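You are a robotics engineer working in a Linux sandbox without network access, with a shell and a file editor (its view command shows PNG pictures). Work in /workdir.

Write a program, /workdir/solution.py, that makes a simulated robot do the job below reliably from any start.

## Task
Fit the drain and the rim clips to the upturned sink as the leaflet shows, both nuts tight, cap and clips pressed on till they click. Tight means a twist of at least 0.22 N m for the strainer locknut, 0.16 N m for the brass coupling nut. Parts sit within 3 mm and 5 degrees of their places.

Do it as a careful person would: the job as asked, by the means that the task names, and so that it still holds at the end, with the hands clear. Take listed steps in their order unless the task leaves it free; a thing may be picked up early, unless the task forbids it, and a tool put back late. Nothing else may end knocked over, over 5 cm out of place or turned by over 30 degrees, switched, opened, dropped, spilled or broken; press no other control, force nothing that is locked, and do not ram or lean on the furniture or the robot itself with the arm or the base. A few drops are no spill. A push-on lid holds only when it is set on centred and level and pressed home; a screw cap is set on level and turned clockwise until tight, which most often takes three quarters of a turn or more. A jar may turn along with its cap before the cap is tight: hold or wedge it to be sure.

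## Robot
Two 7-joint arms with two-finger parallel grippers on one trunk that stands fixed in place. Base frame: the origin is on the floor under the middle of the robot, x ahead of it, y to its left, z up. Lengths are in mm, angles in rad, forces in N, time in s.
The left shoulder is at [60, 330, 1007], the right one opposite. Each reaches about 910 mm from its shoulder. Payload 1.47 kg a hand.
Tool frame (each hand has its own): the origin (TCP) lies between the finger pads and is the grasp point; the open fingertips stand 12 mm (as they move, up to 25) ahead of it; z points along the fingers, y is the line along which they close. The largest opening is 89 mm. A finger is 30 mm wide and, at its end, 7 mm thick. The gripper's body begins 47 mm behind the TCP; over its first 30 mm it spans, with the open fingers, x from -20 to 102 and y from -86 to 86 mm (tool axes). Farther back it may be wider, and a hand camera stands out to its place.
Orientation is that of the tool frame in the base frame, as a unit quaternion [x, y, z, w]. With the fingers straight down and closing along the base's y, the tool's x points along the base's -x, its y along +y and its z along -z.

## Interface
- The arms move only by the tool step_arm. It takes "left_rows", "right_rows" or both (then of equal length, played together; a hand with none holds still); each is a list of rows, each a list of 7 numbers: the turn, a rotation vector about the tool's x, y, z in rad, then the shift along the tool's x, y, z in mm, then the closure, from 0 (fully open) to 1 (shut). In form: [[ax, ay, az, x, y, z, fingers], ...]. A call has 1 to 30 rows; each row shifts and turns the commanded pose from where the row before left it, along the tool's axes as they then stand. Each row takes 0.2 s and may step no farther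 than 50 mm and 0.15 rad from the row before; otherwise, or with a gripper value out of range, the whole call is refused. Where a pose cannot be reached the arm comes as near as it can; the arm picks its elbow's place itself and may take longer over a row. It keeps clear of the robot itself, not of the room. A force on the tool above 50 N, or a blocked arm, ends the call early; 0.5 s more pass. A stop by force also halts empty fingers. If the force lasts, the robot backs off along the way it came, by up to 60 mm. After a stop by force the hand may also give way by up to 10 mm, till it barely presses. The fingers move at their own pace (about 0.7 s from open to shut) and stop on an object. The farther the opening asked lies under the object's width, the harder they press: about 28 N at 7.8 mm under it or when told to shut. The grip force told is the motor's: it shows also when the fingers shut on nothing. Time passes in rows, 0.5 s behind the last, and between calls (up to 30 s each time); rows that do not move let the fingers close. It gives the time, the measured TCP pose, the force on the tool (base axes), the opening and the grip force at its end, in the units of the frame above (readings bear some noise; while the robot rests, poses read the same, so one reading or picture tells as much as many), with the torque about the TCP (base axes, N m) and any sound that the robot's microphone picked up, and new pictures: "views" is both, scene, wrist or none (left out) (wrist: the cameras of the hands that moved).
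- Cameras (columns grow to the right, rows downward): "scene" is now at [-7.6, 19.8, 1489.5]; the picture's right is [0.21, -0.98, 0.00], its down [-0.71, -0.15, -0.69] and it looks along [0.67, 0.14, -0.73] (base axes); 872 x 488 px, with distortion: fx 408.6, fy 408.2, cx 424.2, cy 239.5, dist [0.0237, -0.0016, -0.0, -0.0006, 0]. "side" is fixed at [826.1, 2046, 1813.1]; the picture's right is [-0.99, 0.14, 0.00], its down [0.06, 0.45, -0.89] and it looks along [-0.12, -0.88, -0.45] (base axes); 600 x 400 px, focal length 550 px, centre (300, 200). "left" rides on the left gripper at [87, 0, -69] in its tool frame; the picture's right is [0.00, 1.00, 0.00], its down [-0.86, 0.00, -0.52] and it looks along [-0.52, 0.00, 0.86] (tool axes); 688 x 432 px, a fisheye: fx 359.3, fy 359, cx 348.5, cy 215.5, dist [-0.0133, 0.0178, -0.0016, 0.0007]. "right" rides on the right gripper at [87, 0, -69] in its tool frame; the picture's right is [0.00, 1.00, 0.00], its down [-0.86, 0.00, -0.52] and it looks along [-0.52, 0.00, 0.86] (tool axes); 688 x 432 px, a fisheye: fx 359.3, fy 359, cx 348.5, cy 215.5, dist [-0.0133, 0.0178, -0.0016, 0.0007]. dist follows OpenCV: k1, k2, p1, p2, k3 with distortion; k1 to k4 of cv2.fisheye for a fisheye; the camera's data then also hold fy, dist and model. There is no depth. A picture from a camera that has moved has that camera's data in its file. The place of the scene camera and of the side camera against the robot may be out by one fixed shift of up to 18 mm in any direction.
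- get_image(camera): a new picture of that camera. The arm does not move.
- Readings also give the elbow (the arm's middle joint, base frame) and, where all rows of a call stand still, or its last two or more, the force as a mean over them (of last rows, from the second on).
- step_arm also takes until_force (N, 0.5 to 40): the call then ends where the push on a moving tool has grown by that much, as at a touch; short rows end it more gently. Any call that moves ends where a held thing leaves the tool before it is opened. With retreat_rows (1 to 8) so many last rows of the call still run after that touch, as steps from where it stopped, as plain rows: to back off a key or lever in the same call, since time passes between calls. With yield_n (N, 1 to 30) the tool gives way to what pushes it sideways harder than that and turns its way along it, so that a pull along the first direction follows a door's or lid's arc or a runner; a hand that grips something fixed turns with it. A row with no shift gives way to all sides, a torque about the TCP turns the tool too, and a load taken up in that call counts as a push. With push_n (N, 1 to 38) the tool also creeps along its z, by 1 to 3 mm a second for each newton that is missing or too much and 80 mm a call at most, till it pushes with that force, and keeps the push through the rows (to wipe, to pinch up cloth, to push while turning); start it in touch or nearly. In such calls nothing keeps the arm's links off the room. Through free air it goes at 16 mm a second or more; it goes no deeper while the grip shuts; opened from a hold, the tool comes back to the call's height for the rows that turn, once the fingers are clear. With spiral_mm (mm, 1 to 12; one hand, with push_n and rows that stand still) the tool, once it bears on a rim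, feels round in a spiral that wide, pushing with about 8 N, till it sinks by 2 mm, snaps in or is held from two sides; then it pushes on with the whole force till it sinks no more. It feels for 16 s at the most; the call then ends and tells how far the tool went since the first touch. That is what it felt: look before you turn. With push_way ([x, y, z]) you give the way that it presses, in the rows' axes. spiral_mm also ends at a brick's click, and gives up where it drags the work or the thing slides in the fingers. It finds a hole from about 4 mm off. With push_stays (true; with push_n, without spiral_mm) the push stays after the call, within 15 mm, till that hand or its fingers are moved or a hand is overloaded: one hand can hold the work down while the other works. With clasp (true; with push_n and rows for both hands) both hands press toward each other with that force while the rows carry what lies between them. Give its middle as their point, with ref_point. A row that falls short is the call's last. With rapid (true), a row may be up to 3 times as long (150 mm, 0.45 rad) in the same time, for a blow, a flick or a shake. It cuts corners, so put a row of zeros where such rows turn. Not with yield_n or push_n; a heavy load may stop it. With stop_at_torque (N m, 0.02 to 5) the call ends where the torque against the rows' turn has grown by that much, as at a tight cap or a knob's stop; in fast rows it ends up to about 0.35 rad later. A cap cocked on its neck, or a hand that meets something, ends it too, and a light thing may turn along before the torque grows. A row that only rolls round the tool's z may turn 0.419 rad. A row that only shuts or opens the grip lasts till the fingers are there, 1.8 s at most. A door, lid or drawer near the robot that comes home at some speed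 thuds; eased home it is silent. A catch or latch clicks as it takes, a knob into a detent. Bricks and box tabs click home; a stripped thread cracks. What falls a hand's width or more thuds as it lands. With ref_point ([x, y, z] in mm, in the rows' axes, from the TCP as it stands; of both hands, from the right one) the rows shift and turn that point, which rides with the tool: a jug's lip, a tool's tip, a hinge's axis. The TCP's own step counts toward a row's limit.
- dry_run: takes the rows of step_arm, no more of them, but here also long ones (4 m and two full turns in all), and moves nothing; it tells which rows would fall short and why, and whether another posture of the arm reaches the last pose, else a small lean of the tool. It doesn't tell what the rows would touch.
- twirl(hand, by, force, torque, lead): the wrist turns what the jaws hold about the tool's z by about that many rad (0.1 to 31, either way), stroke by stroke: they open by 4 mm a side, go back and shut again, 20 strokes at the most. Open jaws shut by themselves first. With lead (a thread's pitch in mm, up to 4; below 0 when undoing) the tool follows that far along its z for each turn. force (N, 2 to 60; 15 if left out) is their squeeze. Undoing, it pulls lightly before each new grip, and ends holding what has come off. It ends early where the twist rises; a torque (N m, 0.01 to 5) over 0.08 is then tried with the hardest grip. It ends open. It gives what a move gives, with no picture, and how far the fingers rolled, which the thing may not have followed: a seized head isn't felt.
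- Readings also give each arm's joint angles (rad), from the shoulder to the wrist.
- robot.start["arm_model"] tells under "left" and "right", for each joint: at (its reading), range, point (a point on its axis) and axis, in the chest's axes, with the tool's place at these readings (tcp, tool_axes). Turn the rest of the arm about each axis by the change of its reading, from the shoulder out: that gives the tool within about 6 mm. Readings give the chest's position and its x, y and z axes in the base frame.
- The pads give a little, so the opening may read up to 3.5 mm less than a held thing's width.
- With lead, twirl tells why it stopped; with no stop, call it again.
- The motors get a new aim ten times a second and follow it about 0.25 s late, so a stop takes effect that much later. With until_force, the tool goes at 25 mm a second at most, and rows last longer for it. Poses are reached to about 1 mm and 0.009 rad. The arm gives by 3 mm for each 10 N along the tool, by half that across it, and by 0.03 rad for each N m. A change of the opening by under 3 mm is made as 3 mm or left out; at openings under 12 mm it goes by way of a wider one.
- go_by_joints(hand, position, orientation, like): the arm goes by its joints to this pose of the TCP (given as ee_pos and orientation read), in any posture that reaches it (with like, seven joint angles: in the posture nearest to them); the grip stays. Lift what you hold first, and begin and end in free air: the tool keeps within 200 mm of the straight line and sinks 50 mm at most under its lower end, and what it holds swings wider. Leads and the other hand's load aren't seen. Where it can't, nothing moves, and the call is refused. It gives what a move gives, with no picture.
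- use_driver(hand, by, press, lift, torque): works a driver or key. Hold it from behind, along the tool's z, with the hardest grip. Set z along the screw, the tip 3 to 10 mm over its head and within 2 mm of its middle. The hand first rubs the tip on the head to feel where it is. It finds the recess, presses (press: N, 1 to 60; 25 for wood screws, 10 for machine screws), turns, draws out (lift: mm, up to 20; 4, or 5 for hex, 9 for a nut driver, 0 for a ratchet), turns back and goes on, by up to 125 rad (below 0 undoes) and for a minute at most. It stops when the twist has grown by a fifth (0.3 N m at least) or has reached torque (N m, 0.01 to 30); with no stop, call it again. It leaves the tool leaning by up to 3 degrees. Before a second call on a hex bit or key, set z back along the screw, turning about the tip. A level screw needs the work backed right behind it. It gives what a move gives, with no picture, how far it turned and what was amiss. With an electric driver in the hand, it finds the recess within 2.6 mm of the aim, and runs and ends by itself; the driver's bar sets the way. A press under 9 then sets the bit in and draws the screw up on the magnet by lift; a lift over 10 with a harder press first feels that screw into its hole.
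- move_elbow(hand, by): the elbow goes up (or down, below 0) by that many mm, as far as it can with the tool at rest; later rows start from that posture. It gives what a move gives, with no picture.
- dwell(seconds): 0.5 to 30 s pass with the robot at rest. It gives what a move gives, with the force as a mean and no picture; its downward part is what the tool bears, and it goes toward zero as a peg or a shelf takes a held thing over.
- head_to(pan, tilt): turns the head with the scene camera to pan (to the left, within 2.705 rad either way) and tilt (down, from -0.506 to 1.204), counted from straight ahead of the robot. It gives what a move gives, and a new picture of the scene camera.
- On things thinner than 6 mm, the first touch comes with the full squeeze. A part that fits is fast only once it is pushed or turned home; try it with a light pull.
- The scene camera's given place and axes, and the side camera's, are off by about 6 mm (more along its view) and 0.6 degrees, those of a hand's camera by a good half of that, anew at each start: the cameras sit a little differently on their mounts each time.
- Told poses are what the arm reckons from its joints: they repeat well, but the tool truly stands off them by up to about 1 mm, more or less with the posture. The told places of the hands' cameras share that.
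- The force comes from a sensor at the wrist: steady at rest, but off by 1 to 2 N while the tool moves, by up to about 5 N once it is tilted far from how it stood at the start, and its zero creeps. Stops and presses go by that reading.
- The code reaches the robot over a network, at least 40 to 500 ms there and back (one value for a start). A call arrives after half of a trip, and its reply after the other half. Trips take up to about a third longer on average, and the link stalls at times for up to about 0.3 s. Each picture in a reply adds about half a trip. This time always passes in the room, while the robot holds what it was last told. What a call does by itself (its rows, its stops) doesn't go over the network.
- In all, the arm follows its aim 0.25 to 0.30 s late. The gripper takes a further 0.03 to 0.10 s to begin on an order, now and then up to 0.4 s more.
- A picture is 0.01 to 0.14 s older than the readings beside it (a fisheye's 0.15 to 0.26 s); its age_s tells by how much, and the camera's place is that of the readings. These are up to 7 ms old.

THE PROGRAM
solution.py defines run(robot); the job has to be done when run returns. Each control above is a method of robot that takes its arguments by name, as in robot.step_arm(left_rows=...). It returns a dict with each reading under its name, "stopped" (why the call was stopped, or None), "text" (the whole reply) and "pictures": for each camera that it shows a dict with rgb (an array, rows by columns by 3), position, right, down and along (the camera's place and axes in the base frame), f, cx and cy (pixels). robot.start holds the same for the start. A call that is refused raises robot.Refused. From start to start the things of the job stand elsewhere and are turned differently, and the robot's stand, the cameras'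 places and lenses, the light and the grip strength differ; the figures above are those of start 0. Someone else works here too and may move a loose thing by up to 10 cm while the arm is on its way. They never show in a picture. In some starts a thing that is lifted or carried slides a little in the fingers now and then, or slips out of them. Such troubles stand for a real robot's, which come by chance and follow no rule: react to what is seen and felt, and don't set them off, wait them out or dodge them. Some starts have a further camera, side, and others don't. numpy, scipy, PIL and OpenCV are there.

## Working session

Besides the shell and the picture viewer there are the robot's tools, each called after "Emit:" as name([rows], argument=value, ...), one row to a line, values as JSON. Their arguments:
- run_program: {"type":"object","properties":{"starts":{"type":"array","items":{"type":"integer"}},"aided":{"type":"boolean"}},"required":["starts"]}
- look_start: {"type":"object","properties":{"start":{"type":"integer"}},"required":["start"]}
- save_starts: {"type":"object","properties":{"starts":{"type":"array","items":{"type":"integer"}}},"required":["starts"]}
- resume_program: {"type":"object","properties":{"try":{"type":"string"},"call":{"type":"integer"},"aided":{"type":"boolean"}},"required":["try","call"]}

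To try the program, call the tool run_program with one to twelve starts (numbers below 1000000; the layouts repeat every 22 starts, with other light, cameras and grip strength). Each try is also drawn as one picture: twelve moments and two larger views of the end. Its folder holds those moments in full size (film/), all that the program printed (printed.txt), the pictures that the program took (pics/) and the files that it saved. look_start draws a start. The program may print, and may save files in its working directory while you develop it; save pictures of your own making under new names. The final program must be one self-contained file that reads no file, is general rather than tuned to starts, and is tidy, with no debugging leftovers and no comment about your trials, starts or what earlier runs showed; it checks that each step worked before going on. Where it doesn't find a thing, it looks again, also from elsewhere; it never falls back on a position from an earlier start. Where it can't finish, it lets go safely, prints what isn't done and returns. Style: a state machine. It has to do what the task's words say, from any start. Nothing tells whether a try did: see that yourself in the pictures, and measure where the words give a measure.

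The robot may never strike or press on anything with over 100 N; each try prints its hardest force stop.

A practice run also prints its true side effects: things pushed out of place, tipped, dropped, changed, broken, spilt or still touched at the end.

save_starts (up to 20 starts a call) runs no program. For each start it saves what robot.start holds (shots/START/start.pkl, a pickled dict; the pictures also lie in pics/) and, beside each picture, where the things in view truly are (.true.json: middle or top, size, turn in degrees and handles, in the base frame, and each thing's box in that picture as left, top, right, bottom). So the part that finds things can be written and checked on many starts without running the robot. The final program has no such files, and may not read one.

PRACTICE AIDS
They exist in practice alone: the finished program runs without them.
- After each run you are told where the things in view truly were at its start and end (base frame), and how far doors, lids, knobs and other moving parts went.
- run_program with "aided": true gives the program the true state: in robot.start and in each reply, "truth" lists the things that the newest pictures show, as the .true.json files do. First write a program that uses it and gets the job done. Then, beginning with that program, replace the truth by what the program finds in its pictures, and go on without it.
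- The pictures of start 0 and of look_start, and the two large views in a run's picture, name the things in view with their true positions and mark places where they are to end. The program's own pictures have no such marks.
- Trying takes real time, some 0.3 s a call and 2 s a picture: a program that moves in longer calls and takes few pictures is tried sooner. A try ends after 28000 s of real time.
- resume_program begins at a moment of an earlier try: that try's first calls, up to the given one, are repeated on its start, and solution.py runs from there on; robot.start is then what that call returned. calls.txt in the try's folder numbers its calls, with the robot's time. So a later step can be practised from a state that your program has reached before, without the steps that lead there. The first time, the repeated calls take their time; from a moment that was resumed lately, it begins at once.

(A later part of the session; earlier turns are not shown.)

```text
                                                                                                                                                                                                                                                                                                                                                                                                                                                                                                                                                                                                                                                                                                                                                                                                                                                                                                                                                                                                                                                                                                                                                                                                                                                                                                                                                                                                                                                                         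                                                                                   
END 74.2 left: ['fibre ring', 'locknut', 'flanged washer', 'tailpiece', 'coupling nut', 'cap', 'rim clip', 'rim clip', 'rim clip', 'rim clip']

start 40: the program ran to its end; ended at 137 s after 64 calls; force stops 0; side effects: none; picture: runs/017_start40/film.png
truly, at the start (base frame, mm): rubber drain gasket middle [590.0, 345.0, 762.0], turned -90.0 degrees; fiber friction ring middle [590.0, 437.0, 761.0], turned -90.0 degrees; flanged tailpiece washer middle [685.0, 437.0, 766.0], turned -90.0 degrees; chrome tailpiece middle [719.0, -65.0, 789.0], turned -162.0 degrees; strainer locknut middle [685.0, 345.0, 766.0], turned -90.0 degrees; brass coupling nut middle [590.0, -177.0, 760.0], turned -90.0 degrees; pipe dust cap middle [782.0, -60.0, 760.0], turned -178.0 degrees; sink rim clip middle [693.0, 554.0, 759.0], turned 129.0 degrees; sink rim clip middle [627.0, 577.0, 752.0], turned 90.0 degrees; sink rim clip middle [535.0, -211.0, 752.0], turned -173.0 degrees; sink rim clip middle [731.0, -155.0, 759.0], turned -41.0 degrees; upturned bar sink middle [710.0, 130.0, 824.0], turned -90.0 degrees; sink kit board middle [710.0, 130.0, 750.0], turned -90.0 degrees
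truly, at the end (base frame, mm): rubber drain gasket middle [711.0, 131.0, 871.0], turned -100.0 degrees; fiber friction ring middle [590.0, 437.0, 761.0], turned -90.0 degrees; flanged tailpiece washer middle [685.0, 437.0, 766.0], turned -90.0 degrees; chrome tailpiece middle [719.0, -65.0, 789.0], turned -162.0 degrees; strainer locknut middle [685.0, 345.0, 766.0], turned -90.0 degrees; brass coupling nut middle [590.0, -177.0, 760.0], turned -90.0 degrees; pipe dust cap middle [782.0, -60.0, 760.0], turned -178.0 degrees; sink rim clip middle [693.0, 554.0, 759.0], turned 129.0 degrees; sink rim clip middle [627.0, 577.0, 752.0], turned 90.0 degrees; sink rim clip middle [535.0, -211.0, 752.0], turned -173.0 degrees; sink rim clip middle [731.0, -155.0, 759.0], turned -41.0 degrees; upturned bar sink middle [710.0, 130.0, 824.0], turned -90.0 degrees; sink kit board middle [710.0, 130.0, 750.0], turned -90.0 degrees; sink leaflet middle [1061.0, 120.0, 873.0], turned -108.0 degrees
gasket [711.3 130.7 865.3] sl 16 sc 0.79 err [ 0.3 -0.3 -5.7] tilt 20
!! rubber gasket, plan: there is no way to get hold of it
107 recover
113 plan
   look 8 l [638.9 153.1 984.5] -17/35/0 q [-0.4  0.1  0.3 -0.1]
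   study rubber gasket [712.3 130.9 854. ] sl 0 sc 0.79 err [  1.3  -0.1 -17. ] tilt 20
!! rubber gasket, plan: there is no way to get hold of it
117 recover
122 plan
   look 9 l [640.6 153.3 972.9] -17/35/0 q [-0.4  0.2  0.3 -0.1]
   study rubber gasket [712.1 131.1 854. ] sl 0 sc 0.78 err [  1.1   0.1 -17. ] tilt 20
!! rubber gasket, plan: there is no way to get hold of it
125 recover
130 plan
   look 10 l [640.9 152.5 973.2] -17/35/0 q [-0.4  0.2  0.3 -0.1]
   study rubber gasket [712.1 131.4 854. ] sl 0 sc 0.78 err [  1.1   0.4 -17. ] tilt 20
!! rubber gasket, plan: there is no way to get hold of it
133 recover

                                                                                                                                                                                                                                                                                                                                                                                                                                                                                                                                                                                                                                                                                                                                                                                                                                                                                                                                                                                                                                                                                                                                                                                                                                                                                                                                                                                                                                                                                                                                                            
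END 137.2 left: ['rubber gasket', 'fibre ring', 'locknut', 'flanged washer', 'tailpiece', 'coupling nut', 'cap', 'rim clip', 'rim clip', 'rim clip', 'rim clip']

start 13: the program ran to its end; ended at 85 s after 33 calls; force stops 0; side effects: none; picture: runs/017_start13/film.png
truly, at the start (base frame, mm): rubber drain gasket middle [590.0, 295.0, 762.0], turned -90.0 degrees; fiber friction ring middle [590.0, 387.0, 761.0], turned -90.0 degrees; flanged tailpiece washer middle [685.0, 387.0, 766.0], turned -90.0 degrees; chrome tailpiece middle [762.0, -241.0, 789.0], turned -33.0 degrees; strainer locknut middle [685.0, 295.0, 766.0], turned -90.0 degrees; brass coupling nut middle [590.0, -227.0, 760.0], turned -90.0 degrees; pipe dust cap middle [590.0, -135.0, 760.0], turned -90.0 degrees; sink rim clip middle [768.0, 356.0, 759.0], turned 157.0 degrees; sink rim clip middle [768.0, 282.0, 759.0], turned -10.0 degrees; sink rim clip middle [659.0, -313.0, 759.0], turned -5.0 degrees; sink rim clip middle [751.0, -137.0, 759.0], turned -47.0 degrees; upturned bar sink middle [710.0, 80.0, 824.0], turned -90.0 degrees
truly, at the end (base frame, mm): rubber drain gasket middle [711.0, 80.0, 854.0], turned -70.0 degrees; fiber friction ring middle [590.0, 387.0, 761.0], turned -90.0 degrees; flanged tailpiece washer middle [685.0, 387.0, 766.0], turned -90.0 degrees; chrome tailpiece middle [762.0, -241.0, 789.0], turned -33.0 degrees; strainer locknut middle [685.0, 295.0, 766.0], turned -90.0 degrees; brass coupling nut middle [590.0, -227.0, 760.0], turned -90.0 degrees; pipe dust cap middle [590.0, -135.0, 760.0], turned -90.0 degrees; sink rim clip middle [768.0, 356.0, 759.0], turned 157.0 degrees; sink rim clip middle [768.0, 281.0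, 759.0], turned -10.0 degrees; sink rim clip middle [659.0, -313.0, 759.0], turned -5.0 degrees; sink rim clip middle [751.0, -137.0, 759.0], turned -47.0 degrees; upturned bar sink middle [710.0, 80.0, 824.0], turned -90.0 degrees; sink kit board middle [710.0, 80.0, 750.0], turned -90.0 degrees; sink leaflet middle [1061.0, 87.0, 873.0], turned -73.0 degrees
 5 l [710.6  80.7 929.9] -20/0/0 q [-0.3  0.3  1.5 -0.1]
   sight True [711.   80.5 752. ] -0.0 [[710.0, 80.0, 824.0]]
   on_place rubber gasket [710.8  81.3 874.5] sl 2 sc 0.81 err [-0.2  1.3 -0.5] tilt 2
64 press_ring
   feel left 22.5 [711.2  79.8 898.6] f [-0.3 -0.1  0.5]  
V 0 gap 52.8 ring off [ -0.6  -0.7 -20.5]
     R [  0.8  -0.  -18.3] f [-1.7 -0.2 -9.3] t [-1.2 -6.  -1. ] gap 53.2
     R [ 1.4  0.6 -9.3] f [-1.2 -0.2 -9.8] t [-4.9 -9.9  2. ] gap 54.8
     R [1.4 0.4 1.1] f [-10.2  -0.5 -25.4] t [  6.1 -34.5   0. ] gap 55.2
   not there [ -0.8  -0.3 -21.6] [ 0.5  1.  -0.4  0.7  0.3  1.5 -0.1]
82 inspect
   look 6 l [711.5  81.1 930.6] -20/0/0 q [-0.4  0.3  1.5 -0.1]
   sight True [711.2  80.5 752. ] -0.0 [[710.0, 80.0, 824.0]]
   on_place rubber gasket [711.8  80.9 852.6] sl 3 sc 0.77 err [ 0.8  0.9 -1.4] tilt 0
rubber gasket fitted

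                                                                                                                                                                                                                                                                                                                                                                                                                                                                                                                                                                                                                                                                                                                                                                                                                                                                                                                                                                                                                                                                                                                                                                                                                                                                                                                                                                                                                                                                                                                                                            
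END 84.4 left: ['fibre ring', 'locknut', 'flanged washer', 'tailpiece', 'coupling nut', 'cap', 'rim clip', 'rim clip', 'rim clip', 'rim clip']

start 35: the program ran to its end; ended at 137 s after 66 calls; force stops 0; side effects: none; picture: runs/017_start35/film.png
truly, at the start (base frame, mm): rubber drain gasket middle [590.0, 295.0, 762.0], turned -90.0 degrees; fiber friction ring middle [590.0, 387.0, 761.0], turned -90.0 degrees; flanged tailpiece washer middle [685.0, 387.0, 766.0], turned -90.0 degrees; chrome tailpiece middle [762.0, -241.0, 789.0], turned -33.0 degrees; strainer locknut middle [685.0, 295.0, 766.0], turned -90.0 degrees; brass coupling nut middle [590.0, -227.0, 760.0], turned -90.0 degrees; pipe dust cap middle [590.0, -135.0, 760.0], turned -90.0 degrees; sink rim clip middle [768.0, 356.0, 759.0], turned 157.0 degrees; sink rim clip middle [768.0, 282.0, 759.0], turned -10.0 degrees; sink rim clip middle [659.0, -313.0, 759.0], turned -5.0 degrees; sink rim clip middle [751.0, -137.0, 759.0], turned -47.0 degrees
truly, at the end (base frame, mm): rubber drain gasket middle [711.0, 79.0, 868.0], turned -65.0 degrees; fiber friction ring middle [590.0, 387.0, 761.0], turned -90.0 degrees; flanged tailpiece washer middle [685.0, 387.0, 766.0], turned -90.0 degrees; chrome tailpiece middle [762.0, -241.0, 789.0], turned -33.0 degrees; strainer locknut middle [685.0, 295.0, 766.0], turned -90.0 degrees; brass coupling nut middle [590.0, -227.0, 760.0], turned -90.0 degrees; pipe dust cap middle [590.0, -135.0, 760.0], turned -90.0 degrees; sink rim clip middle [768.0, 356.0, 759.0], turned 157.0 degrees; sink rim clip middle [768.0, 282.0, 759.0], turned -10.0 degrees; sink rim clip middle [659.0, -313.0, 759.0], turned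 -5.0 degrees; sink rim clip middle [751.0, -137.0, 759.0], turned -47.0 degrees; upturned bar sink middle [711.0, 79.0, 824.0], turned -90.0 degrees; sink kit board middle [710.0, 80.0, 750.0], turned -90.0 degrees; sink leaflet middle [1061.0, 87.0, 873.0], turned -73.0 degrees
r gasket [711.2  79.2 866.5] sl 20 sc 0.75 err [ 0.2  0.2 -1.5] tilt 15
!! rubber gasket, plan: there is no way to get hold of it
108 recover
113 plan
   look 11 l [640.8 106.7 985.5] -21/35/0 q [-0.3  0.1  0.3 -0.1]
   study rubber gasket [712.1  78.6 854. ] sl 0 sc 0.74 err [  1.1  -0.4 -14. ] tilt 15
!! rubber gasket, plan: there is no way to get hold of it
117 recover
121 plan
   look 12 l [642.1 105.7 973.7] -21/36/0 q [-0.3  0.2  0.3 -0.1]
   study rubber gasket [711.2  78.5 867.3] sl 20 sc 0.72 err [ 0.2 -0.5 -0.7] tilt 15
!! rubber gasket, plan: there is no way to get hold of it
124 recover
129 plan
   look 13 l [641.2 105.2 986.3] -21/35/0 q [-0.3  0.1  0.3 -0.1]
   study rubber gasket [711.6  78.7 859.9] sl 12 sc 0.75 err [ 0.6 -0.3 -8.1] tilt 15
!! rubber gasket, plan: there is no way to get hold of it
132 recover

                                                                                                                                                                                                                                                                                                                                                                                                                                                                                                                                                                                                                                                                                                                                                                                                                                                                                                                                                                                                                                                                                                                                                                                                                                                                                                                                 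                                                                                                                                                                                                                           
END 136.6 left: ['rubber gasket', 'fibre ring', 'locknut', 'flanged washer', 'tailpiece', 'coupling nut', 'cap', 'rim clip', 'rim clip', 'rim clip', 'rim clip']

start 8: the program ran to its end; ended at 138 s after 76 calls; force stops 0; side effects: none; picture: runs/017_start8/film.png
truly, at the start (base frame, mm): rubber drain gasket middle [590.0, 295.0, 762.0], turned -90.0 degrees; fiber friction ring middle [590.0, 387.0, 761.0], turned -90.0 degrees; flanged tailpiece washer middle [685.0, 387.0, 766.0], turned -90.0 degrees; chrome tailpiece middle [738.0, -175.0, 789.0], turned -33.0 degrees; strainer locknut middle [685.0, 295.0, 766.0], turned -90.0 degrees; brass coupling nut middle [590.0, -227.0, 760.0], turned -90.0 degrees; pipe dust cap middle [590.0, -135.0, 760.0], turned -90.0 degrees; sink rim clip middle [647.0, 460.0, 759.0], turned -51.0 degrees; sink rim clip middle [704.0, 451.0, 759.0], turned -147.0 degrees; sink rim clip middle [561.0, -337.0, 759.0], turned -4.0 degrees; sink rim clip middle [735.0, -100.0, 759.0], turned 138.0 degrees
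truly, at the end (base frame, mm): rubber drain gasket middle [710.0, 81.0, 870.0], turned -65.0 degrees; fiber friction ring middle [590.0, 387.0, 761.0], turned -90.0 degrees; flanged tailpiece washer middle [685.0, 387.0, 766.0], turned -90.0 degrees; chrome tailpiece middle [738.0, -175.0, 789.0], turned -33.0 degrees; strainer locknut middle [685.0, 295.0, 766.0], turned -90.0 degrees; brass coupling nut middle [590.0, -227.0, 760.0], turned -90.0 degrees; pipe dust cap middle [590.0, -135.0, 760.0], turned -90.0 degrees; sink rim clip middle [647.0, 460.0, 759.0], turned -51.0 degrees; sink rim clip middle [704.0, 451.0, 759.0], turned -147.0 degrees; sink rim clip middle [561.0, -337.0, 759.0], turned -4.0 degrees; sink rim clip middle [735.0, -100.0, 759.0], turned 138.0 degrees; upturned bar sink middle [709.0, 80.0, 824.0], turned -90.0 degrees; sink kit board middle [710.0, 80.0, 750.0], turned -90.0 degrees; sink leaflet middle [1020.0, 133.0, 873.0], turned -97.0 degrees
ss 36 3.9 [ -4.3  -0.3 -28. ] [711.3  79.2 881.2] clicks 0
!! rubber gasket, press_ring: it does not go down
115 recover
118 inspect
   look 10 l [709.3  79.4 929.5] -20/0/0 q [-0.4  0.3  1.5 -0.1]
   sight True [710.3  79.  752. ] 0.1 [[709.0, 80.0, 824.0]]
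   on_place rubber gasket [708.5  80.4 863.3] sl 24 sc 0.73 err [-1.5 -0.6 -6.7] tilt 22
!! rubber gasket, inspect: it sits askew
120 recover
123 plan
   look 11 l [639.  106.2 983. ] -21/35/0 q [-0.5  0.2  0.3 -0.1]
   study rubber gasket [710.5  80.7 861.3] sl 14 sc 0.76 err [ 0.5 -0.3 -8.7] tilt 22
127 approach left 60/-14/-4 w 60.00000000000001 c 2.5 stage
   look 12 l [713.5  91.2 938.8] 60/-13/-4 q [-0.5  0.6  1.5  1.2]
   study rubber gasket [709.4  79.9 867.9] sl 27 sc 0.85 err [-0.6 -1.1 -2.1] tilt 22
!! rubber gasket, approach: its pose is not clear
133 recover

                                                                                                                                                                                                                                                                                                                                                                                                                                                                                                                                                                                                                                                                                                                                                                                                                                                                                                                                                                                                                                                                                                                                                                                                                                                                                                                                                                                                                                                                                                                                                            
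END 138.2 left: ['rubber gasket', 'fibre ring', 'locknut', 'flanged washer', 'tailpiece', 'coupling nut', 'cap', 'rim clip', 'rim clip', 'rim clip', 'rim clip']

start 7: the program ran to its end; ended at 135 s after 80 calls; force stops 0; side effects: none; picture: runs/017_start7/film.png
truly, at the start (base frame, mm): rubber drain gasket middle [590.0, 345.0, 762.0], turned -90.0 degrees; fiber friction ring middle [590.0, 437.0, 761.0], turned -90.0 degrees; flanged tailpiece washer middle [685.0, 437.0, 766.0], turned -90.0 degrees; chrome tailpiece middle [761.0, -115.0, 789.0], turned 142.0 degrees; strainer locknut middle [685.0, 345.0, 766.0], turned -90.0 degrees; brass coupling nut middle [590.0, -177.0, 760.0], turned -90.0 degrees; pipe dust cap middle [590.0, -85.0, 760.0], turned -90.0 degrees; sink rim clip middle [732.0, 426.0, 759.0], turned -159.0 degrees; sink rim clip middle [698.0, 561.0, 759.0], turned 101.0 degrees; sink rim clip middle [751.0, -214.0, 759.0], turned 168.0 degrees; sink rim clip middle [685.0, -177.0, 773.0], turned -90.0 degrees; upturned bar sink middle [710.0, 130.0, 824.0], turned -90.0 degrees
truly, at the end (base frame, mm): rubber drain gasket middle [711.0, 131.0, 871.0], turned -101.0 degrees; fiber friction ring middle [590.0, 437.0, 761.0], turned -90.0 degrees; flanged tailpiece washer middle [685.0, 437.0, 766.0], turned -90.0 degrees; chrome tailpiece middle [761.0, -115.0, 789.0], turned 142.0 degrees; strainer locknut middle [685.0, 345.0, 766.0], turned -90.0 degrees; brass coupling nut middle [590.0, -177.0, 760.0], turned -90.0 degrees; pipe dust cap middle [590.0, -85.0, 760.0], turned -90.0 degrees; sink rim clip middle [733.0, 426.0, 759.0], turned -159.0 degrees; sink rim clip middle [698.0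, 561.0, 759.0], turned 101.0 degrees; sink rim clip middle [751.0, -215.0, 759.0], turned 168.0 degrees; sink rim clip middle [685.0, -177.0, 773.0], turned -90.0 degrees; upturned bar sink middle [710.0, 130.0, 824.0], turned -90.0 degrees; sink kit board middle [710.0, 130.0, 750.0], turned -90.0 degrees; sink leaflet middle [1055.0, 148.0, 873.0], turned -93.0 degrees
ket [712.2 132.9 854.1] sl 0 sc 0.73 err [  1.2   1.9 -16.9] tilt 20
!! rubber gasket, plan: there is no way to get hold of it
112 recover
116 plan
   look 9 l [640.8 154.2 972.8] -17/35/0 q [-0.4  0.1  0.3 -0.1]
   study rubber gasket [711.8 132.8 854. ] sl 0 sc 0.80 err [  0.8   1.8 -17. ] tilt 20
!! rubber gasket, plan: there is no way to get hold of it
118 recover
122 plan
   look 10 l [639.8 154.2 973.9] -17/35/0 q [-0.4  0.2  0.3 -0.1]
   study rubber gasket [712.  132.6 854. ] sl 0 sc 0.79 err [  1.    1.6 -17. ] tilt 20
!! rubber gasket, plan: there is no way to get hold of it
125 recover
129 plan
   look 11 l [640.7 154.5 973. ] -17/35/0 q [-0.4  0.2  0.3 -0.1]
   study rubber gasket [711.7 132.6 854. ] sl 0 sc 0.79 err [  0.7   1.6 -17. ] tilt 20
!! rubber gasket, plan: there is no way to get hold of it
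131 recover

                                                                                                                                                                                                                                                                                                                                                                                                                                                                                                                                                                                                                                                                                                                                                                                                                                                                                                                                                                                                                                                                                                                                                                                                                                                                                                                                                                                                                                                                                                                                                            
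END 135.2 left: ['rubber gasket', 'fibre ring', 'locknut', 'flanged washer', 'tailpiece', 'coupling nut', 'cap', 'rim clip', 'rim clip', 'rim clip', 'rim clip']

start 1: the program ran to its end; ended at 79 s after 30 calls; force stops 0; side effects: none; picture: runs/017_start1/film.png
truly, at the start (base frame, mm): rubber drain gasket middle [590.0, 345.0, 762.0], turned -90.0 degrees; fiber friction ring middle [590.0, 437.0, 761.0], turned -90.0 degrees; flanged tailpiece washer middle [685.0, 437.0, 766.0], turned -90.0 degrees; chrome tailpiece middle [685.0, -85.0, 789.0], turned -90.0 degrees; strainer locknut middle [685.0, 345.0, 766.0], turned -90.0 degrees; brass coupling nut middle [590.0, -177.0, 760.0], turned -90.0 degrees; pipe dust cap middle [590.0, -85.0, 760.0], turned -90.0 degrees; sink rim clip middle [686.0, 512.0, 759.0], turned 148.0 degrees; sink rim clip middle [669.0, 540.0, 759.0], turned -41.0 degrees; sink rim clip middle [763.0, -219.0, 759.0], turned -35.0 degrees; sink rim clip middle [762.0, -116.0, 759.0], turned -154.0 degrees
truly, at the end (base frame, mm): rubber drain gasket middle [711.0, 129.0, 854.0], turned -118.0 degrees; fiber friction ring middle [590.0, 437.0, 761.0], turned -90.0 degrees; flanged tailpiece washer middle [685.0, 437.0, 766.0], turned -90.0 degrees; chrome tailpiece middle [685.0, -85.0, 789.0], turned -90.0 degrees; strainer locknut middle [685.0, 345.0, 766.0], turned -90.0 degrees; brass coupling nut middle [590.0, -177.0, 760.0], turned -90.0 degrees; pipe dust cap middle [590.0, -85.0, 760.0], turned -90.0 degrees; sink rim clip middle [686.0, 512.0, 759.0], turned 148.0 degrees; sink rim clip middle [669.0, 540.0, 759.0], turned -41.0 degrees; sink rim clip middle [763.0, -219.0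, 759.0], turned -35.0 degrees; sink rim clip middle [762.0, -116.0, 759.0], turned -154.0 degrees; upturned bar sink middle [710.0, 130.0, 824.0], turned -90.0 degrees; sink kit board middle [710.0, 130.0, 750.0], turned -90.0 degrees; sink leaflet middle [1053.0, 249.0, 873.0], turned -87.0 degrees
 129.7 930.1] -17/0/0 q [-0.3  0.2  1.4 -0.1]
   sight True [710.4 130.  752. ] -2.0 [[710.0, 130.0, 824.0]]
   on_place rubber gasket [710.1 129.6 874.5] sl 2 sc 0.81 err [-0.9  0.6 -0.5] tilt 2
62 press_ring
   feel left 24.2 [710.7 130.3 899.4] f [-0.5  0.3  0.7]  
V 0 gap 52.8 ring off [ -0.2   0.5 -20.5]
     R [  0.4  -0.9 -18.5] f [ -3.5  -0.7 -10.6] t [-3.4 -4.2  0. ] gap 53.6
     R [ 0.4 -0.8 -3.4] f [ -3.6  -0.4 -10.3] t [ 0.1 -3.2  2. ] gap 53.6
     R [ 0.4 -0.8  1.2] f [-13.1  -0.3 -27.7] t [ -2.1 -33.9   0. ] gap 56.4
   not there [ -0.3  -0.5 -22.4] [ 0.4  0.9 -0.3  1.   0.2  1.3 -0.1]
75 inspect
   look 6 l [710.6 130.  930.2] -17/0/0 q [-0.3  0.2  1.4 -0.1]
   sight True [710.2 130.  752. ] -2.0 [[710.0, 130.0, 824.0]]
   on_place rubber gasket [710.5 129.9 853.8] sl 1 sc 0.77 err [-0.5  0.9 -0.2] tilt 0
rubber gasket fitted

                                                                                                                                                                                                                                                                                                                                                                                                                                                                                                                                                                                                                                                                                                                                                                                                                                                                                                                                                                                                                                                                                                                                                                                                                                                                                          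                                                                                                                                                                                                                                                                  
END 78.2 left: ['fibre ring', 'locknut', 'flanged washer', 'tailpiece', 'coupling nut', 'cap', 'rim clip', 'rim clip', 'rim clip', 'rim clip']

start 2: the program ran to its end; ended at 112 s after 48 calls; force stops 0; side effects: none; picture: runs/017_start2/film.png
truly, at the start (base frame, mm): rubber drain gasket middle [590.0, 345.0, 762.0], turned -90.0 degrees; fiber friction ring middle [590.0, 437.0, 761.0], turned -90.0 degrees; flanged tailpiece washer middle [685.0, 437.0, 766.0], turned -90.0 degrees; chrome tailpiece middle [770.0, -162.0, 789.0], turned -123.0 degrees; strainer locknut middle [685.0, 345.0, 766.0], turned -90.0 degrees; brass coupling nut middle [590.0, -177.0, 760.0], turned -90.0 degrees; pipe dust cap middle [590.0, -85.0, 760.0], turned -90.0 degrees; sink rim clip middle [762.0, 379.0, 759.0], turned 12.0 degrees; sink rim clip middle [750.0, 426.0, 759.0], turned -44.0 degrees; sink rim clip middle [677.0, -278.0, 759.0], turned -16.0 degrees; sink rim clip middle [703.0, -178.0, 759.0], turned 124.0 degrees; upturned bar sink middle [710.0, 130.0, 824.0], turned -90.0 degrees
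truly, at the end (base frame, mm): rubber drain gasket middle [712.0, 130.0, 855.0], turned -99.0 degrees; fiber friction ring middle [590.0, 437.0, 761.0], turned -90.0 degrees; flanged tailpiece washer middle [685.0, 437.0, 766.0], turned -90.0 degrees; chrome tailpiece middle [770.0, -162.0, 789.0], turned -123.0 degrees; strainer locknut middle [685.0, 345.0, 766.0], turned -90.0 degrees; brass coupling nut middle [590.0, -177.0, 760.0], turned -90.0 degrees; pipe dust cap middle [590.0, -85.0, 760.0], turned -90.0 degrees; sink rim clip middle [762.0, 379.0, 759.0], turned 12.0 degrees; sink rim clip middle [750.0, 426.0, 759.0], turned -44.0 degrees; sink rim clip middle [677.0, -278.0, 759.0], turned -16.0 degrees; sink rim clip middle [703.0, -178.0, 759.0], turned 124.0 degrees; upturned bar sink middle [712.0, 130.0, 824.0], turned -90.0 degrees; sink kit board middle [710.0, 130.0, 750.0], turned -90.0 degrees; sink leaflet middle [1040.0, 145.0, 873.0], turned -86.0 degrees
11.0, 130.0, 824.0]]
   on_place rubber gasket [710.7 130.  866.4] sl 5 sc 0.68 err [-0.3  0.  -2.6] tilt 12
92 press_ring
   feel left 23.0 [710.5 129.3 897.5] f [-0.2 -0.1  0.1]  
V 0 gap 52.8 ring off [ -0.4   0.1 -12.4]
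     R [  0.6  -0.3 -12. ] f [-1.6  0.1 -8.9] t [ -3.2 -13.7  -5. ] gap 50.4
     R [  0.5  -0.2 -12. ] f [ -8.9   0.  -20.5] t [  0.  -27.2  -3. ] gap 50.4
     R [  0.7  -0.3 -11.6] f [-12.   -0.1 -27.4] t [ -6.1 -36.8  -6. ] gap 50.4
     R [ 3.4 -0.5 -2. ] f [ -6.9  -0.1 -28.3] t [ -4.4 -27.9  -8. ] gap 50.4
   not there [ -3.7   1.  -24.7] [ 0.4  0.9 -0.3  1.   0.2  1.3 -0.1]
108 inspect
   look 7 l [711.6 128.9 930. ] -15/0/0 q [-0.3  0.2  1.4 -0. ]
   sight True [711.6 129.7 752. ] 0.2 [[712.0, 130.0, 824.0]]
   on_place rubber gasket [712.2 129.8 852.6] sl 3 sc 0.74 err [ 0.2 -0.2 -2.4] tilt 1
rubber gasket fitted

                                                                                                                                                                                                                                                                                                                                                                                                                                                                                                                                                                                                                                                                                                                                                                                                                                                                                                                                                                                                                                                                                                                                                                                                                                                                                                                                                                                                                                                                                                                                                            
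END 111.7 left: ['fibre ring', 'locknut', 'flanged washer', 'tailpiece', 'coupling nut', 'cap', 'rim clip', 'rim clip', 'rim clip', 'rim clip']

start 4: the program ran to its end; ended at 133 s after 72 calls; force stops 3, the hardest at 67 N; side effects: sink bowl is still touched; sink gasket is still touched; picture: runs/017_start4/film.png
truly, at the start (base frame, mm): rubber drain gasket middle [590.0, 345.0, 762.0], turned -90.0 degrees; fiber friction ring middle [590.0, 437.0, 761.0], turned -90.0 degrees; flanged tailpiece washer middle [685.0, 437.0, 766.0], turned -90.0 degrees; chrome tailpiece middle [685.0, -85.0, 789.0], turned -90.0 degrees; strainer locknut middle [685.0, 345.0, 766.0], turned -90.0 degrees; brass coupling nut middle [761.0, -160.0, 760.0], turned 178.0 degrees; pipe dust cap middle [590.0, -85.0, 760.0], turned -90.0 degrees; sink rim clip middle [594.0, 570.0, 754.0], turned 90.0 degrees; sink rim clip middle [638.0, 537.0, 759.0], turned 108.0 degrees; sink rim clip middle [662.0, -258.0, 759.0], turned -91.0 degrees; sink rim clip middle [781.0, -101.0, 759.0], turned -54.0 degrees; upturned bar sink middle [710.0, 130.0, 824.0], turned -90.0 degrees; sink kit board middle [710.0, 130.0, 750.0], turned -90.0 degrees
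truly, at the end (base frame, mm): rubber drain gasket middle [762.0, 353.0, 870.0], turned -144.0 degrees; fiber friction ring middle [590.0, 438.0, 761.0], turned -90.0 degrees; flanged tailpiece washer middle [743.0, 545.0, 758.0], turned -101.0 degrees; chrome tailpiece middle [685.0, -85.0, 789.0], turned -90.0 degrees; strainer locknut middle [689.0, 349.0, 766.0], turned -80.0 degrees; brass coupling nut middle [761.0, -160.0, 760.0], turned 178.0 degrees; pipe dust cap middle [590.0, -85.0, 760.0], turned -90.0 degrees; sink rim clip middle [594.0, 570.0, 754.0], turned 90.0 degrees; sink rim clip middle [638.0, 537.0, 759.0], turned 100.0 degrees; sink rim clip middle [662.0, -258.0, 759.0], turned -84.0 degrees; sink rim clip middle [781.0, -101.0, 759.0], turned -47.0 degrees; upturned bar sink middle [762.0, 353.0, 832.0], turned -116.0 degrees; sink kit board middle [710.0, 130.0, 750.0], turned -90.0 degrees; sink leaflet middle [1045.0, 143.0, 873.0], turned -102.0 degrees; teal cloth middle [914.0, 673.0, 757.0], its own corners [[804.0, 647.0, 741.0], [900.0, 660.0, 741.0], [999.0, 776.0, 758.0], [893.0, 607.0, 741.0]], 25% lying open
rce on the tool passed its limit at 61 N (the readings are from after the stop); the commanded pose is now the mea
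!! rubber gasket, set_down: stopped in row 5 (left hand): the force on the tool passed its limit at 61 N (the readings are from after the stop); the commanded pose is now the measured one
128 recover
   > 129.5 ['stops so far: 2, the hardest at 67 N'] 
130 set_down
   > 131.0 ['stops so far: 3, the hardest at 67 N'] stopped in row 5 (left hand): the force on the tool passed its limit at 62 N (the readings are from after the stop); the commanded pose is now the mea
!! rubber gasket, set_down: stopped in row 5 (left hand): the force on the tool passed its limit at 62 N (the readings are from after the stop); the commanded pose is now the measured one
131 recover
   > 132.7 ['stops so far: 3, the hardest at 67 N'] 

                                                                                                                                                                                                                                                                                                                                                                                                                                                                                                                                                                                                                                                                                                                                                                                                                                                                                                                                                                                                                                                                                                                                                                                                                                                                                                                                                                                                                                                                                                                                                            
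END 132.7 left: ['rubber gasket', 'fibre ring', 'locknut', 'flanged washer', 'tailpiece', 'coupling nut', 'cap', 'rim clip', 'rim clip', 'rim clip', 'rim clip']

start 9: the program ran to its end; ended at 103 s after 45 calls; force stops 1, the hardest at 75 N; side effects: none; picture: runs/017_start9/film.png
truly, at the start (base frame, mm): rubber drain gasket middle [590.0, 295.0, 762.0], turned -90.0 degrees; fiber friction ring middle [590.0, 387.0, 761.0], turned -90.0 degrees; flanged tailpiece washer middle [685.0, 387.0, 766.0], turned -90.0 degrees; chrome tailpiece middle [739.0, -176.0, 789.0], turned -30.0 degrees; strainer locknut middle [685.0, 295.0, 766.0], turned -90.0 degrees; brass coupling nut middle [590.0, -227.0, 760.0], turned -90.0 degrees; pipe dust cap middle [590.0, -135.0, 760.0], turned -90.0 degrees; sink rim clip middle [786.0, 385.0, 759.0], turned -11.0 degrees; sink rim clip middle [757.0, 253.0, 759.0], turned -43.0 degrees; sink rim clip middle [633.0, -300.0, 759.0], turned -88.0 degrees; sink rim clip middle [685.0, -227.0, 773.0], turned -90.0 degrees
truly, at the end (base frame, mm): rubber drain gasket middle [712.0, 78.0, 854.0], turned -69.0 degrees; fiber friction ring middle [590.0, 387.0, 761.0], turned -90.0 degrees; flanged tailpiece washer middle [685.0, 387.0, 766.0], turned -90.0 degrees; chrome tailpiece middle [739.0, -176.0, 789.0], turned -30.0 degrees; strainer locknut middle [685.0, 295.0, 766.0], turned -90.0 degrees; brass coupling nut middle [590.0, -227.0, 760.0], turned -90.0 degrees; pipe dust cap middle [590.0, -135.0, 760.0], turned -90.0 degrees; sink rim clip middle [786.0, 385.0, 759.0], turned -11.0 degrees; sink rim clip middle [757.0, 252.0, 759.0], turned -43.0 degrees; sink rim clip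 middle [634.0, -300.0, 759.0], turned -88.0 degrees; sink rim clip middle [685.0, -227.0, 773.0], turned -90.0 degrees; upturned bar sink middle [711.0, 79.0, 824.0], turned -90.0 degrees; sink kit board middle [710.0, 80.0, 750.0], turned -90.0 degrees; sink leaflet middle [1059.0, 62.0, 873.0], turned -83.0 degrees
. ] gap 54.8
     R [ -0.2  -1.9 -15.9] f [ -9.9  -1.3 -19.1] t [ 26.2 -29.4 -19. ] gap 56.1
     R [  0.1  -1.6 -15.4] f [-12.3  -1.7 -27.9] t [  9.1 -43.2 -23. ] gap 55.2
   > 98.5 ['stops so far: 1, the hardest at 75 N'] stopped in row 6 (left hand): the force on the tool passed its limit at 75 N (the readings are from after the stop); the commanded pose is now the mea
     R [ 0.2  0.  -0.6] f [-1.1 -0.7 -3.3] t [-28.1  -6.3   7. ] gap 50.8
   > 100.3 ['stops so far: 1, the hardest at 75 N'] 
100 inspect
   > 101.8 ['stops so far: 1, the hardest at 75 N'] 
   > 102.9 ['stops so far: 1, the hardest at 75 N'] 
   look 7 l [710.3  78.8 928.9] -20/0/0 q [-0.2  0.2  1.5 -0. ]
   sight True [711.2  78.7 752. ] -0.1 [[711.0, 79.0, 824.0]]
   on_place rubber gasket [711.6  78.1 854.3] sl 0 sc 0.67 err [-0.4  0.1  0.3] tilt 0
rubber gasket fitted

                                                                                                                                                                                                                                                                                                                                                                                                                                                                                                                                                                                                                                                                                                                                                                                                                                                                                                                                                                                                                                                                                                                                                                                                                                                                         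                                                                                                                                                                                                                                                                                   
END 102.9 left: ['fibre ring', 'locknut', 'flanged washer', 'tailpiece', 'coupling nut', 'cap', 'rim clip', 'rim clip', 'rim clip', 'rim clip']
```

```bash
cd /workdir && for s in 5 27 18 40 35 8 7 2 4 9; do echo "== $s"; sed -n '1,/rubber gasket fitted\|sits askew/p' runs/017_start$s/printed.txt | grep -E "^V|  R |on_place|!!" | cut -c1-110 | sed 's/  */ /g' | head -17; done
```

```text
== 5
 on_place rubber gasket [710.2 179.7 879.1] sl 7 sc 0.83 err [-0.8 0.7 -0.9] tilt 8
V 2 gap 54.7 ring off [ -0.4 0.5 -25.2]
 R [ 0.5 0.1 -22.2] f [-1.9 0. -4.8] t [ 0.3 -3.1 -2. ] gap 55.3
 R [ 0.6 0.3 -19.4] f [-1.4 -0.2 -7.2] t [ 0.8 -5.3 1. ] gap 55.6
 R [ 0.2 -0. -15. ] f [-0.7 0.1 -6.8] t [-6.7 -2.5 0. ] gap 55.9
 R [ 0.5 0.1 -10.3] f [-1.1 -0.3 -7.2] t [-2.3 -5.6 1. ] gap 55.9
 R [-0.2 0.2 -5.6] f [ 0.3 0.1 -6.7] t [-3. 4.8 -1. ] gap 55.6
 R [ 0.2 -0.1 -1.9] f [-1. -0.3 -7.8] t [-3.1 -0.3 0. ] gap 55.6
 R [ 0.3 -0.2 -0.2] f [ -2. -0.8 -11.6] t [ 4.2 -4. 3. ] gap 55.9
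 R [ 0.4 -0.4 -0.7] f [ 0.1 -0.4 -1.2] t [-1.3 3.4 0. ] gap 54.7
 on_place rubber gasket [710.4 180.2 854.2] sl 1 sc 0.82 err [0.4 0.2 0.2] tilt 0
== 27
 on_place rubber gasket [709.7 179.1 875.3] sl 2 sc 0.80 err [-0.3 0.1 -0.7] tilt 2
V 1 gap 52.8 ring off [ -0.6 0.8 -21.3]
 R [ 0.5 -0.6 -21.7] f [-2.7 0.3 -5.3] t [-0.9 -3.9 0. ] gap 53.3
 R [ 0.2 -0.8 -20.9] f [-3.1 -0.3 -9.7] t [ -0.3 -10.2 1. ] gap 53.6
 R [ 0.2 -0.7 -19.3] f [ -2.8 -0.3 -12.7] t [ -0. -13.3 -2. ] gap 54.1
 R [ 0.5 -0.5 -14.4] f [ -3.1 -0.3 -12.8] t [-1.8 -7.8 0. ] gap 54.1
 R [-0. -0.6 -8.4] f [ 0.1 -0.4 -11. ] t [-2.5 2.6 -1. ] gap 53.6
 R [ 0.1 -0.5 -4.7] f [ -0.7 -0.1 -11.1] t [-4.3 -1. 0. ] gap 53.6
 R [ 0.6 -0.5 -0.4] f [ -1.6 -0.1 -11.9] t [-2.3 -5.6 0. ] gap 54.1
 R [-0.1 0.3 -1.1] f [-0.8 0.2 -2.6] t [-6.2 -4.7 1. ] gap 50.4
 on_place rubber gasket [710.2 179.5 855. ] sl 1 sc 0.75 err [-0.8 0.5 -0. ] tilt 0
== 18
 on_place rubber gasket [710. 129.9 875.2] sl 3 sc 0.79 err [-1. -0.1 1.2] tilt 2
V 1 gap 52.7 ring off [ 0.3 0.2 -21.2]
 R [ -0.1 -0.4 -21.2] f [-1.8 0. -5.3] t [-9.3 -9.7 6. ] gap 53.1
 R [ -0.1 -0.3 -20.6] f [-3. 0.6 -9.5] t [-6.8 -8.4 9. ] gap 53.5
 R [ -0. -0.8 -20. ] f [ -3. -0.1 -13.5] t [-4.6 -4.9 1. ] gap 54.0
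 R [ -0.1 -1.2 -16.2] f [ 1. -0. -14.1] t [-4.5 2.4 0. ] gap 54.4
 R [ 0.2 -0.9 -11.9] f [ 0.6 -0.5 -14.4] t [-5.1 0.5 0. ] gap 54.4
 R [ 0.3 -1. -8. ] f [ 0.3 -0.1 -14.3] t [-5.5 5.9 0. ] gap 54.4
 R [ 0.4 -0.9 -3.3] f [ 0.3 0.2 -14.2] t [-2.9 0.9 0. ] gap 54.4
 R [-0.1 -0.7 -0.4] f [ 1.1 -0.1 -15.3] t [-8.3 3.6 -2. ] gap 54.4
 R [-0.1 -0.3 -1.7] f [-0.8 -0.1 -2.3] t [4.6 4.9 0. ] gap 50.4
 on_place rubber gasket [710.2 129.9 854.9] sl 0 sc 0.80 err [-0.8 -0.1 0.9] tilt 0
== 40
 on_place rubber gasket [711.1 131. 874.1] sl 2 sc 0.77 err [-0.9 -0. -1.9] tilt 5
V 2 gap 54.8 ring off [ 0.5 -1.4 -20.1]
 R [ 0.4 0.3 -22.3] f [-2.8 0.3 -4.2] t [-9.1 -2.4 7. ] gap 55.2
 R [ 0.4 1.1 -21.6] f [-1.9 1.6 -8.8] t [-12.3 -2.5 4. ] gap 56.0
 R [ 0.6 1.5 -21.2] f [ -4.1 1.8 -14.2] t [-22.6 -8.7 11. ] gap 56.4
 R [ 0.5 1.4 -20.8] f [ -3.3 3.2 -17.6] t [-27. -9.5 16. ] gap 56.4
 R [ 0.5 2.3 -20. ] f [ -1.5 3.9 -21.2] t [-29.6 -4.5 4. ] gap 57.6
 R [ 0.8 2.4 -18.9] f [ -4. 5.6 -26. ] t [-37.4 -9.4 3. ] gap 58.0
 R [ 0.5 0.6 -12.6] f [ 1.2 4.6 -23.2] t [ 36.2 -21.6 11. ] gap 59.2
 R [ 0.5 -0.5 -12. ] f [ -2.3 3.3 -28.2] t [ 32.6 -26.8 23. ] gap 60.8
 R [ 0.3 -0.6 -11.4] f [ -3.1 2. -32.6] t [ 67. -40.5 -9. ] gap 60.8
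 R [-0.2 -1.2 -8.1] f [ -4.9 1. -34.6] t [ 51.8 -39. 7. ] gap 61.2
 R [-0.8 -2.2 -5.1] f [ -2.9 -1.1 -32.3] t [ 62.4 -31.8 9. ] gap 60.0
 R [-1. -2.9 -2.5] f [ -7.2 -2.3 -36.1] t [ 64. -30.2 0. ] gap 62.0
 R [-0.5 0.4 -6.8] f [-0.6 0.7 -2.9] t [14. -2.2 -3. ] gap 54.8
!! rubber gasket, press_ring: it does not go down
 on_place rubber gasket [702.7 131.4 861.3] sl 22 sc 0.82 err [-8.3 0.4 -9.7] tilt 20
== 35
 on_place rubber gasket [708.5 81.1 875.5] sl 4 sc 0.71 err [-0.5 0.1 -0.5] tilt 4
V 3 gap 54.0 ring off [ -1.8 -0.8 -21.5]
 R [ 2.8 0.6 -7. ] f [ 4.1 0.3 -7.9] t [21.2 -0.7 20. ] gap 55.5
 R [ 0.8 -0.2 4.3] f [ -5.9 -0.5 -19.3] t [-15.5 -34.7 63. ] gap 58.5
!! rubber gasket, press_ring: it does not go down
 on_place rubber gasket [703.8 80. 859.7] sl 13 sc 0.80 err [-7.2 1. -8.3] tilt 15
!! rubber gasket, inspect: it sits askew
== 8
 on_place rubber gasket [709.6 81.3 866.9] sl 6 sc 0.68 err [-1.4 0.3 -6.1] tilt 14
V 2 gap 54.9 ring off [ -1.6 -1.2 -12.9]
 R [ 0.2 0.1 -3.8] f [-1.2 0.2 -3.3] t [10.8 -5.2 -4. ] gap 55.2
 R [ 0.3 -0.9 -3. ] f [-3.9 -0.2 -7.8] t [22.8 -7.7 -8. ] gap 56.1
 R [ 0.1 -1.1 -2.5] f [ -0.8 -1.3 -10.8] t [ 34.5 -7.9 -11. ] gap 56.7
 R [ 0.3 -1.6 -1.7] f [ -3. -2.3 -15.6] t [49. -9.2 0. ] gap 57.3
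 R [ 0.4 -1.8 -1.2] f [ -2.2 -2.8 -19. ] t [ 66.5 -13.8 -13. ] gap 57.6
 R [ 0.2 -2. -1. ] f [ -3.4 -4.1 -24. ] t [ 66.8 -12.9 -5. ] gap 58.5
 R [ 0.4 -0.2 -3.7] f [ 0.1 0.5 -2.1] t [10.1 -1.7 -1. ] gap 54.3
!! rubber gasket, press_ring: it does not go down
 on_place rubber gasket [709.2 81.1 864.3] sl 23 sc 0.78 err [-1.8 0.1 -5.7] tilt 22
!! rubber gasket, inspect: it sits askew
== 7
 on_place rubber gasket [711.6 131.8 874.3] sl 3 sc 0.79 err [-0.4 1.8 -1.7] tilt 4
V 2 gap 54.8 ring off [ 0.8 -0.7 -20.3]
 R [ 0.2 0.3 -21.2] f [-1.5 -0.4 -4.7] t [-7.8 -4.9 0. ] gap 55.2
 R [ 0.6 1.1 -19.6] f [-2. 0.3 -9. ] t [-1.2 -3.8 1. ] gap 56.4
 R [ 0.4 0.9 -18.1] f [ -1. 0.8 -12.4] t [-10.4 -3.1 0. ] gap 56.8
 R [ -0.6 1.1 -12.7] f [ -1.3 1.2 -11.5] t [14.5 2.9 -3. ] gap 57.2
 R [ -0.1 1.2 -11.9] f [ -3.8 1.5 -15.3] t [23.5 -1.9 -6. ] gap 58.4
 R [ -0.5 0.4 -10.5] f [ -1.7 1.4 -18.1] t [31.5 -6.5 -5. ] gap 58.4
 R [-0.1 -0.2 -9.8] f [ -5.3 0.7 -22.7] t [ 39.2 -12. -4. ] gap 60.0
 R [-0.2 -0.4 -8.8] f [ -4.1 -0.2 -26.1] t [47.5 -1.9 -2. ] gap 60.8
 R [-0.9 -1.5 -4.2] f [ -5.7 -1.7 -26.7] t [65.6 -4.3 -8. ] gap 59.6
 R [-0.7 -2.2 -3.7] f [ -4.1 -2.4 -30.4] t [ 80.7 -2.7 -17. ] gap 61.2
 R [-0.8 -3.4 -1.3] f [ -5.1 -4.3 -33. ] t [73.3 -9.8 -7. ] gap 64.0
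 R [-0.9 -2.5 -2. ] f [ -4.4 -5.8 -37.1] t [99.8 -5.3 12. ] gap 62.4
 R [-0.4 -0.2 -6.5] f [-3.7 -0.8 -5.8] t [29.4 0.4 -7. ] gap 56.0
!! rubber gasket, press_ring: it does not go down
 on_place rubber gasket [709.3 132.6 862.7] sl 6 sc 0.65 err [-1.7 1.6 -8.3] tilt 20
== 2
 on_place rubber gasket [710.7 130.6 874.7] sl 5 sc 0.75 err [-0.3 0.6 -0.3] tilt 4
V 0 gap 52.8 ring off [ 0. -0.9 -20.7]
 R [ 0.8 1.7 -21.3] f [ -3. 1.4 -11.4] t [-14.3 -22.8 0. ] gap 54.3
 R [ 0.7 2.2 -20.8] f [ -6.9 1.6 -19.7] t [ -4.2 -37.4 -2. ] gap 55.7
 R [ 0.9 3.4 -18. ] f [-13.2 2.6 -27.6] t [-11.2 -49.9 -5. ] gap 58.1
 R [ 3.1 0.7 -7.7] f [ -4.5 0.1 -23.6] t [ 39. -29.8 -19. ] gap 57.6
!! rubber gasket, press_ring: it does not go down
 on_place rubber gasket [710.7 130. 866.4] sl 5 sc 0.68 err [-0.3 0. -2.6] tilt 12
V 0 gap 52.8 ring off [ -0.4 0.1 -12.4]
 R [ 0.6 -0.3 -12. ] f [-1.6 0.1 -8.9] t [ -3.2 -13.7 -5. ] gap 50.4
 R [ 0.5 -0.2 -12. ] f [ -8.9 0. -20.5] t [ 0. -27.2 -3. ] gap 50.4
 R [ 0.7 -0.3 -11.6] f [-12. -0.1 -27.4] t [ -6.1 -36.8 -6. ] gap 50.4
 R [ 3.4 -0.5 -2. ] f [ -6.9 -0.1 -28.3] t [ -4.4 -27.9 -8. ] gap 50.4
 on_place rubber gasket [712.2 129.8 852.6] sl 3 sc 0.74 err [ 0.2 -0.2 -2.4] tilt 1
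== 4
 on_place rubber gasket [709.4 128.7 874.5] sl 2 sc 0.84 err [-0.6 0.7 -1.5] tilt 3
V 2 gap 55.3 ring off [ -0.5 1. -20.5]
 R [ 0.2 -0.9 -20.9] f [-0.1 -0.7 -4.5] t [ 3.2 0.1 -4. ] gap 55.3
 R [ 0.2 -0.8 -20.1] f [-3.8 -1.4 -9.7] t [ 9.8 -15.6 -8. ] gap 55.9
 R [ 0.2 -1.3 -19.6] f [ -3.1 -1.2 -14. ] t [ 9.7 -9.3 -15. ] gap 56.8
 R [-1.2 -1.5 -9.6] f [-0.1 -0.7 -1.3] t [-4. -6.1 -2. ] gap 54.4
 R [-0.3 -1. -9.8] f [-3.5 -2.2 -3. ] t [ -7.7 -11.2 1. ] gap 54.7
!! rubber gasket, press_ring: it does not go down
 on_place rubber gasket [708.5 129. 867. ] sl 6 sc 0.58 err [-1.5 1. -4. ] tilt 17
V 2 gap 54.7 ring off [ -1.5 0.6 -13. ]
 R [-0.1 -0.2 -7.5] f [-2.3 -0.6 -5.4] t [-3.4 -4.2 6. ] gap 55.3
 R [-0.2 0.1 -5.9] f [-1.6 -1.4 -8.1] t [-15. -7.9 9. ] gap 55.9
 R [-0.2 0.4 -4.8] f [ -3.3 -0.5 -12.3] t [-24.3 -4. 5. ] gap 56.8
 R [-0.1 0.9 -4.6] f [ -2.4 0.2 -16.5] t [-34.1 -2. -1. ] gap 57.1
 R [-0.2 1.2 -3.8] f [ -2.9 1.3 -20.9] t [-48.2 -7.1 -2. ] gap 58.5
 R [ 0. 1.6 -2.7] f [ -4.7 2.6 -24.9] t [-55.5 -6.9 -1. ] gap 59.2
 R [ 0.1 2.1 -2.3] f [ -3.4 3.2 -28.6] t [-67.4 2. -19. ] gap 60.4
== 9
 on_place rubber gasket [710.7 78.9 872.7] sl 2 sc 0.75 err [-0.3 -0.1 -1.3] tilt 7
V 0 gap 53.1 ring off [ 0.9 0.4 -18.7]
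 R [ 0.7 -0.7 -20.2] f [ -3.1 -0.9 -11.4] t [ 3.2 -14.1 5. ] gap 53.5
 R [ 1.1 -1.4 -16.7] f [ -5.9 -2.2 -17.1] t [ 1.1 -25.1 6. ] gap 54.8
 R [ 0.7 -1.1 -15.5] f [-10.9 -2.7 -28.2] t [-11.9 -39.3 6. ] gap 56.1
 R [ 1.3 -1.5 -13.6] f [-13.4 -3.3 -35.1] t [-43.6 -60.4 21. ] gap 57.1
!! rubber gasket, press_ring: it does not go down
 on_place rubber gasket [710.1 79.6 864.8] sl 7 sc 0.72 err [-0.9 -0.4 -3.2] tilt 17
V 0 gap 53.1 ring off [ -0.7 -0.2 -10.8]
 R [ -0.3 -1.6 -18.1] f [ -2.9 -1.1 -11.4] t [10.7 -8.4 -4. ] gap 54.8
 R [ -0.2 -1.9 -15.9] f [ -9.9 -1.3 -19.1] t [ 26.2 -29.4 -19. ] gap 56.1
 R [ 0.1 -1.6 -15.4] f [-12.3 -1.7 -27.9] t [ 9.1 -43.2 -23. ] gap 55.2
 R [ 0.2 0. -0.6] f [-1.1 -0.7 -3.3] t [-28.1 -6.3 7. ] gap 50.8
 on_place rubber gasket [711.6 78.1 854.3] sl 0 sc 0.67 err [-0.4 0.1 0.3] tilt 0
```

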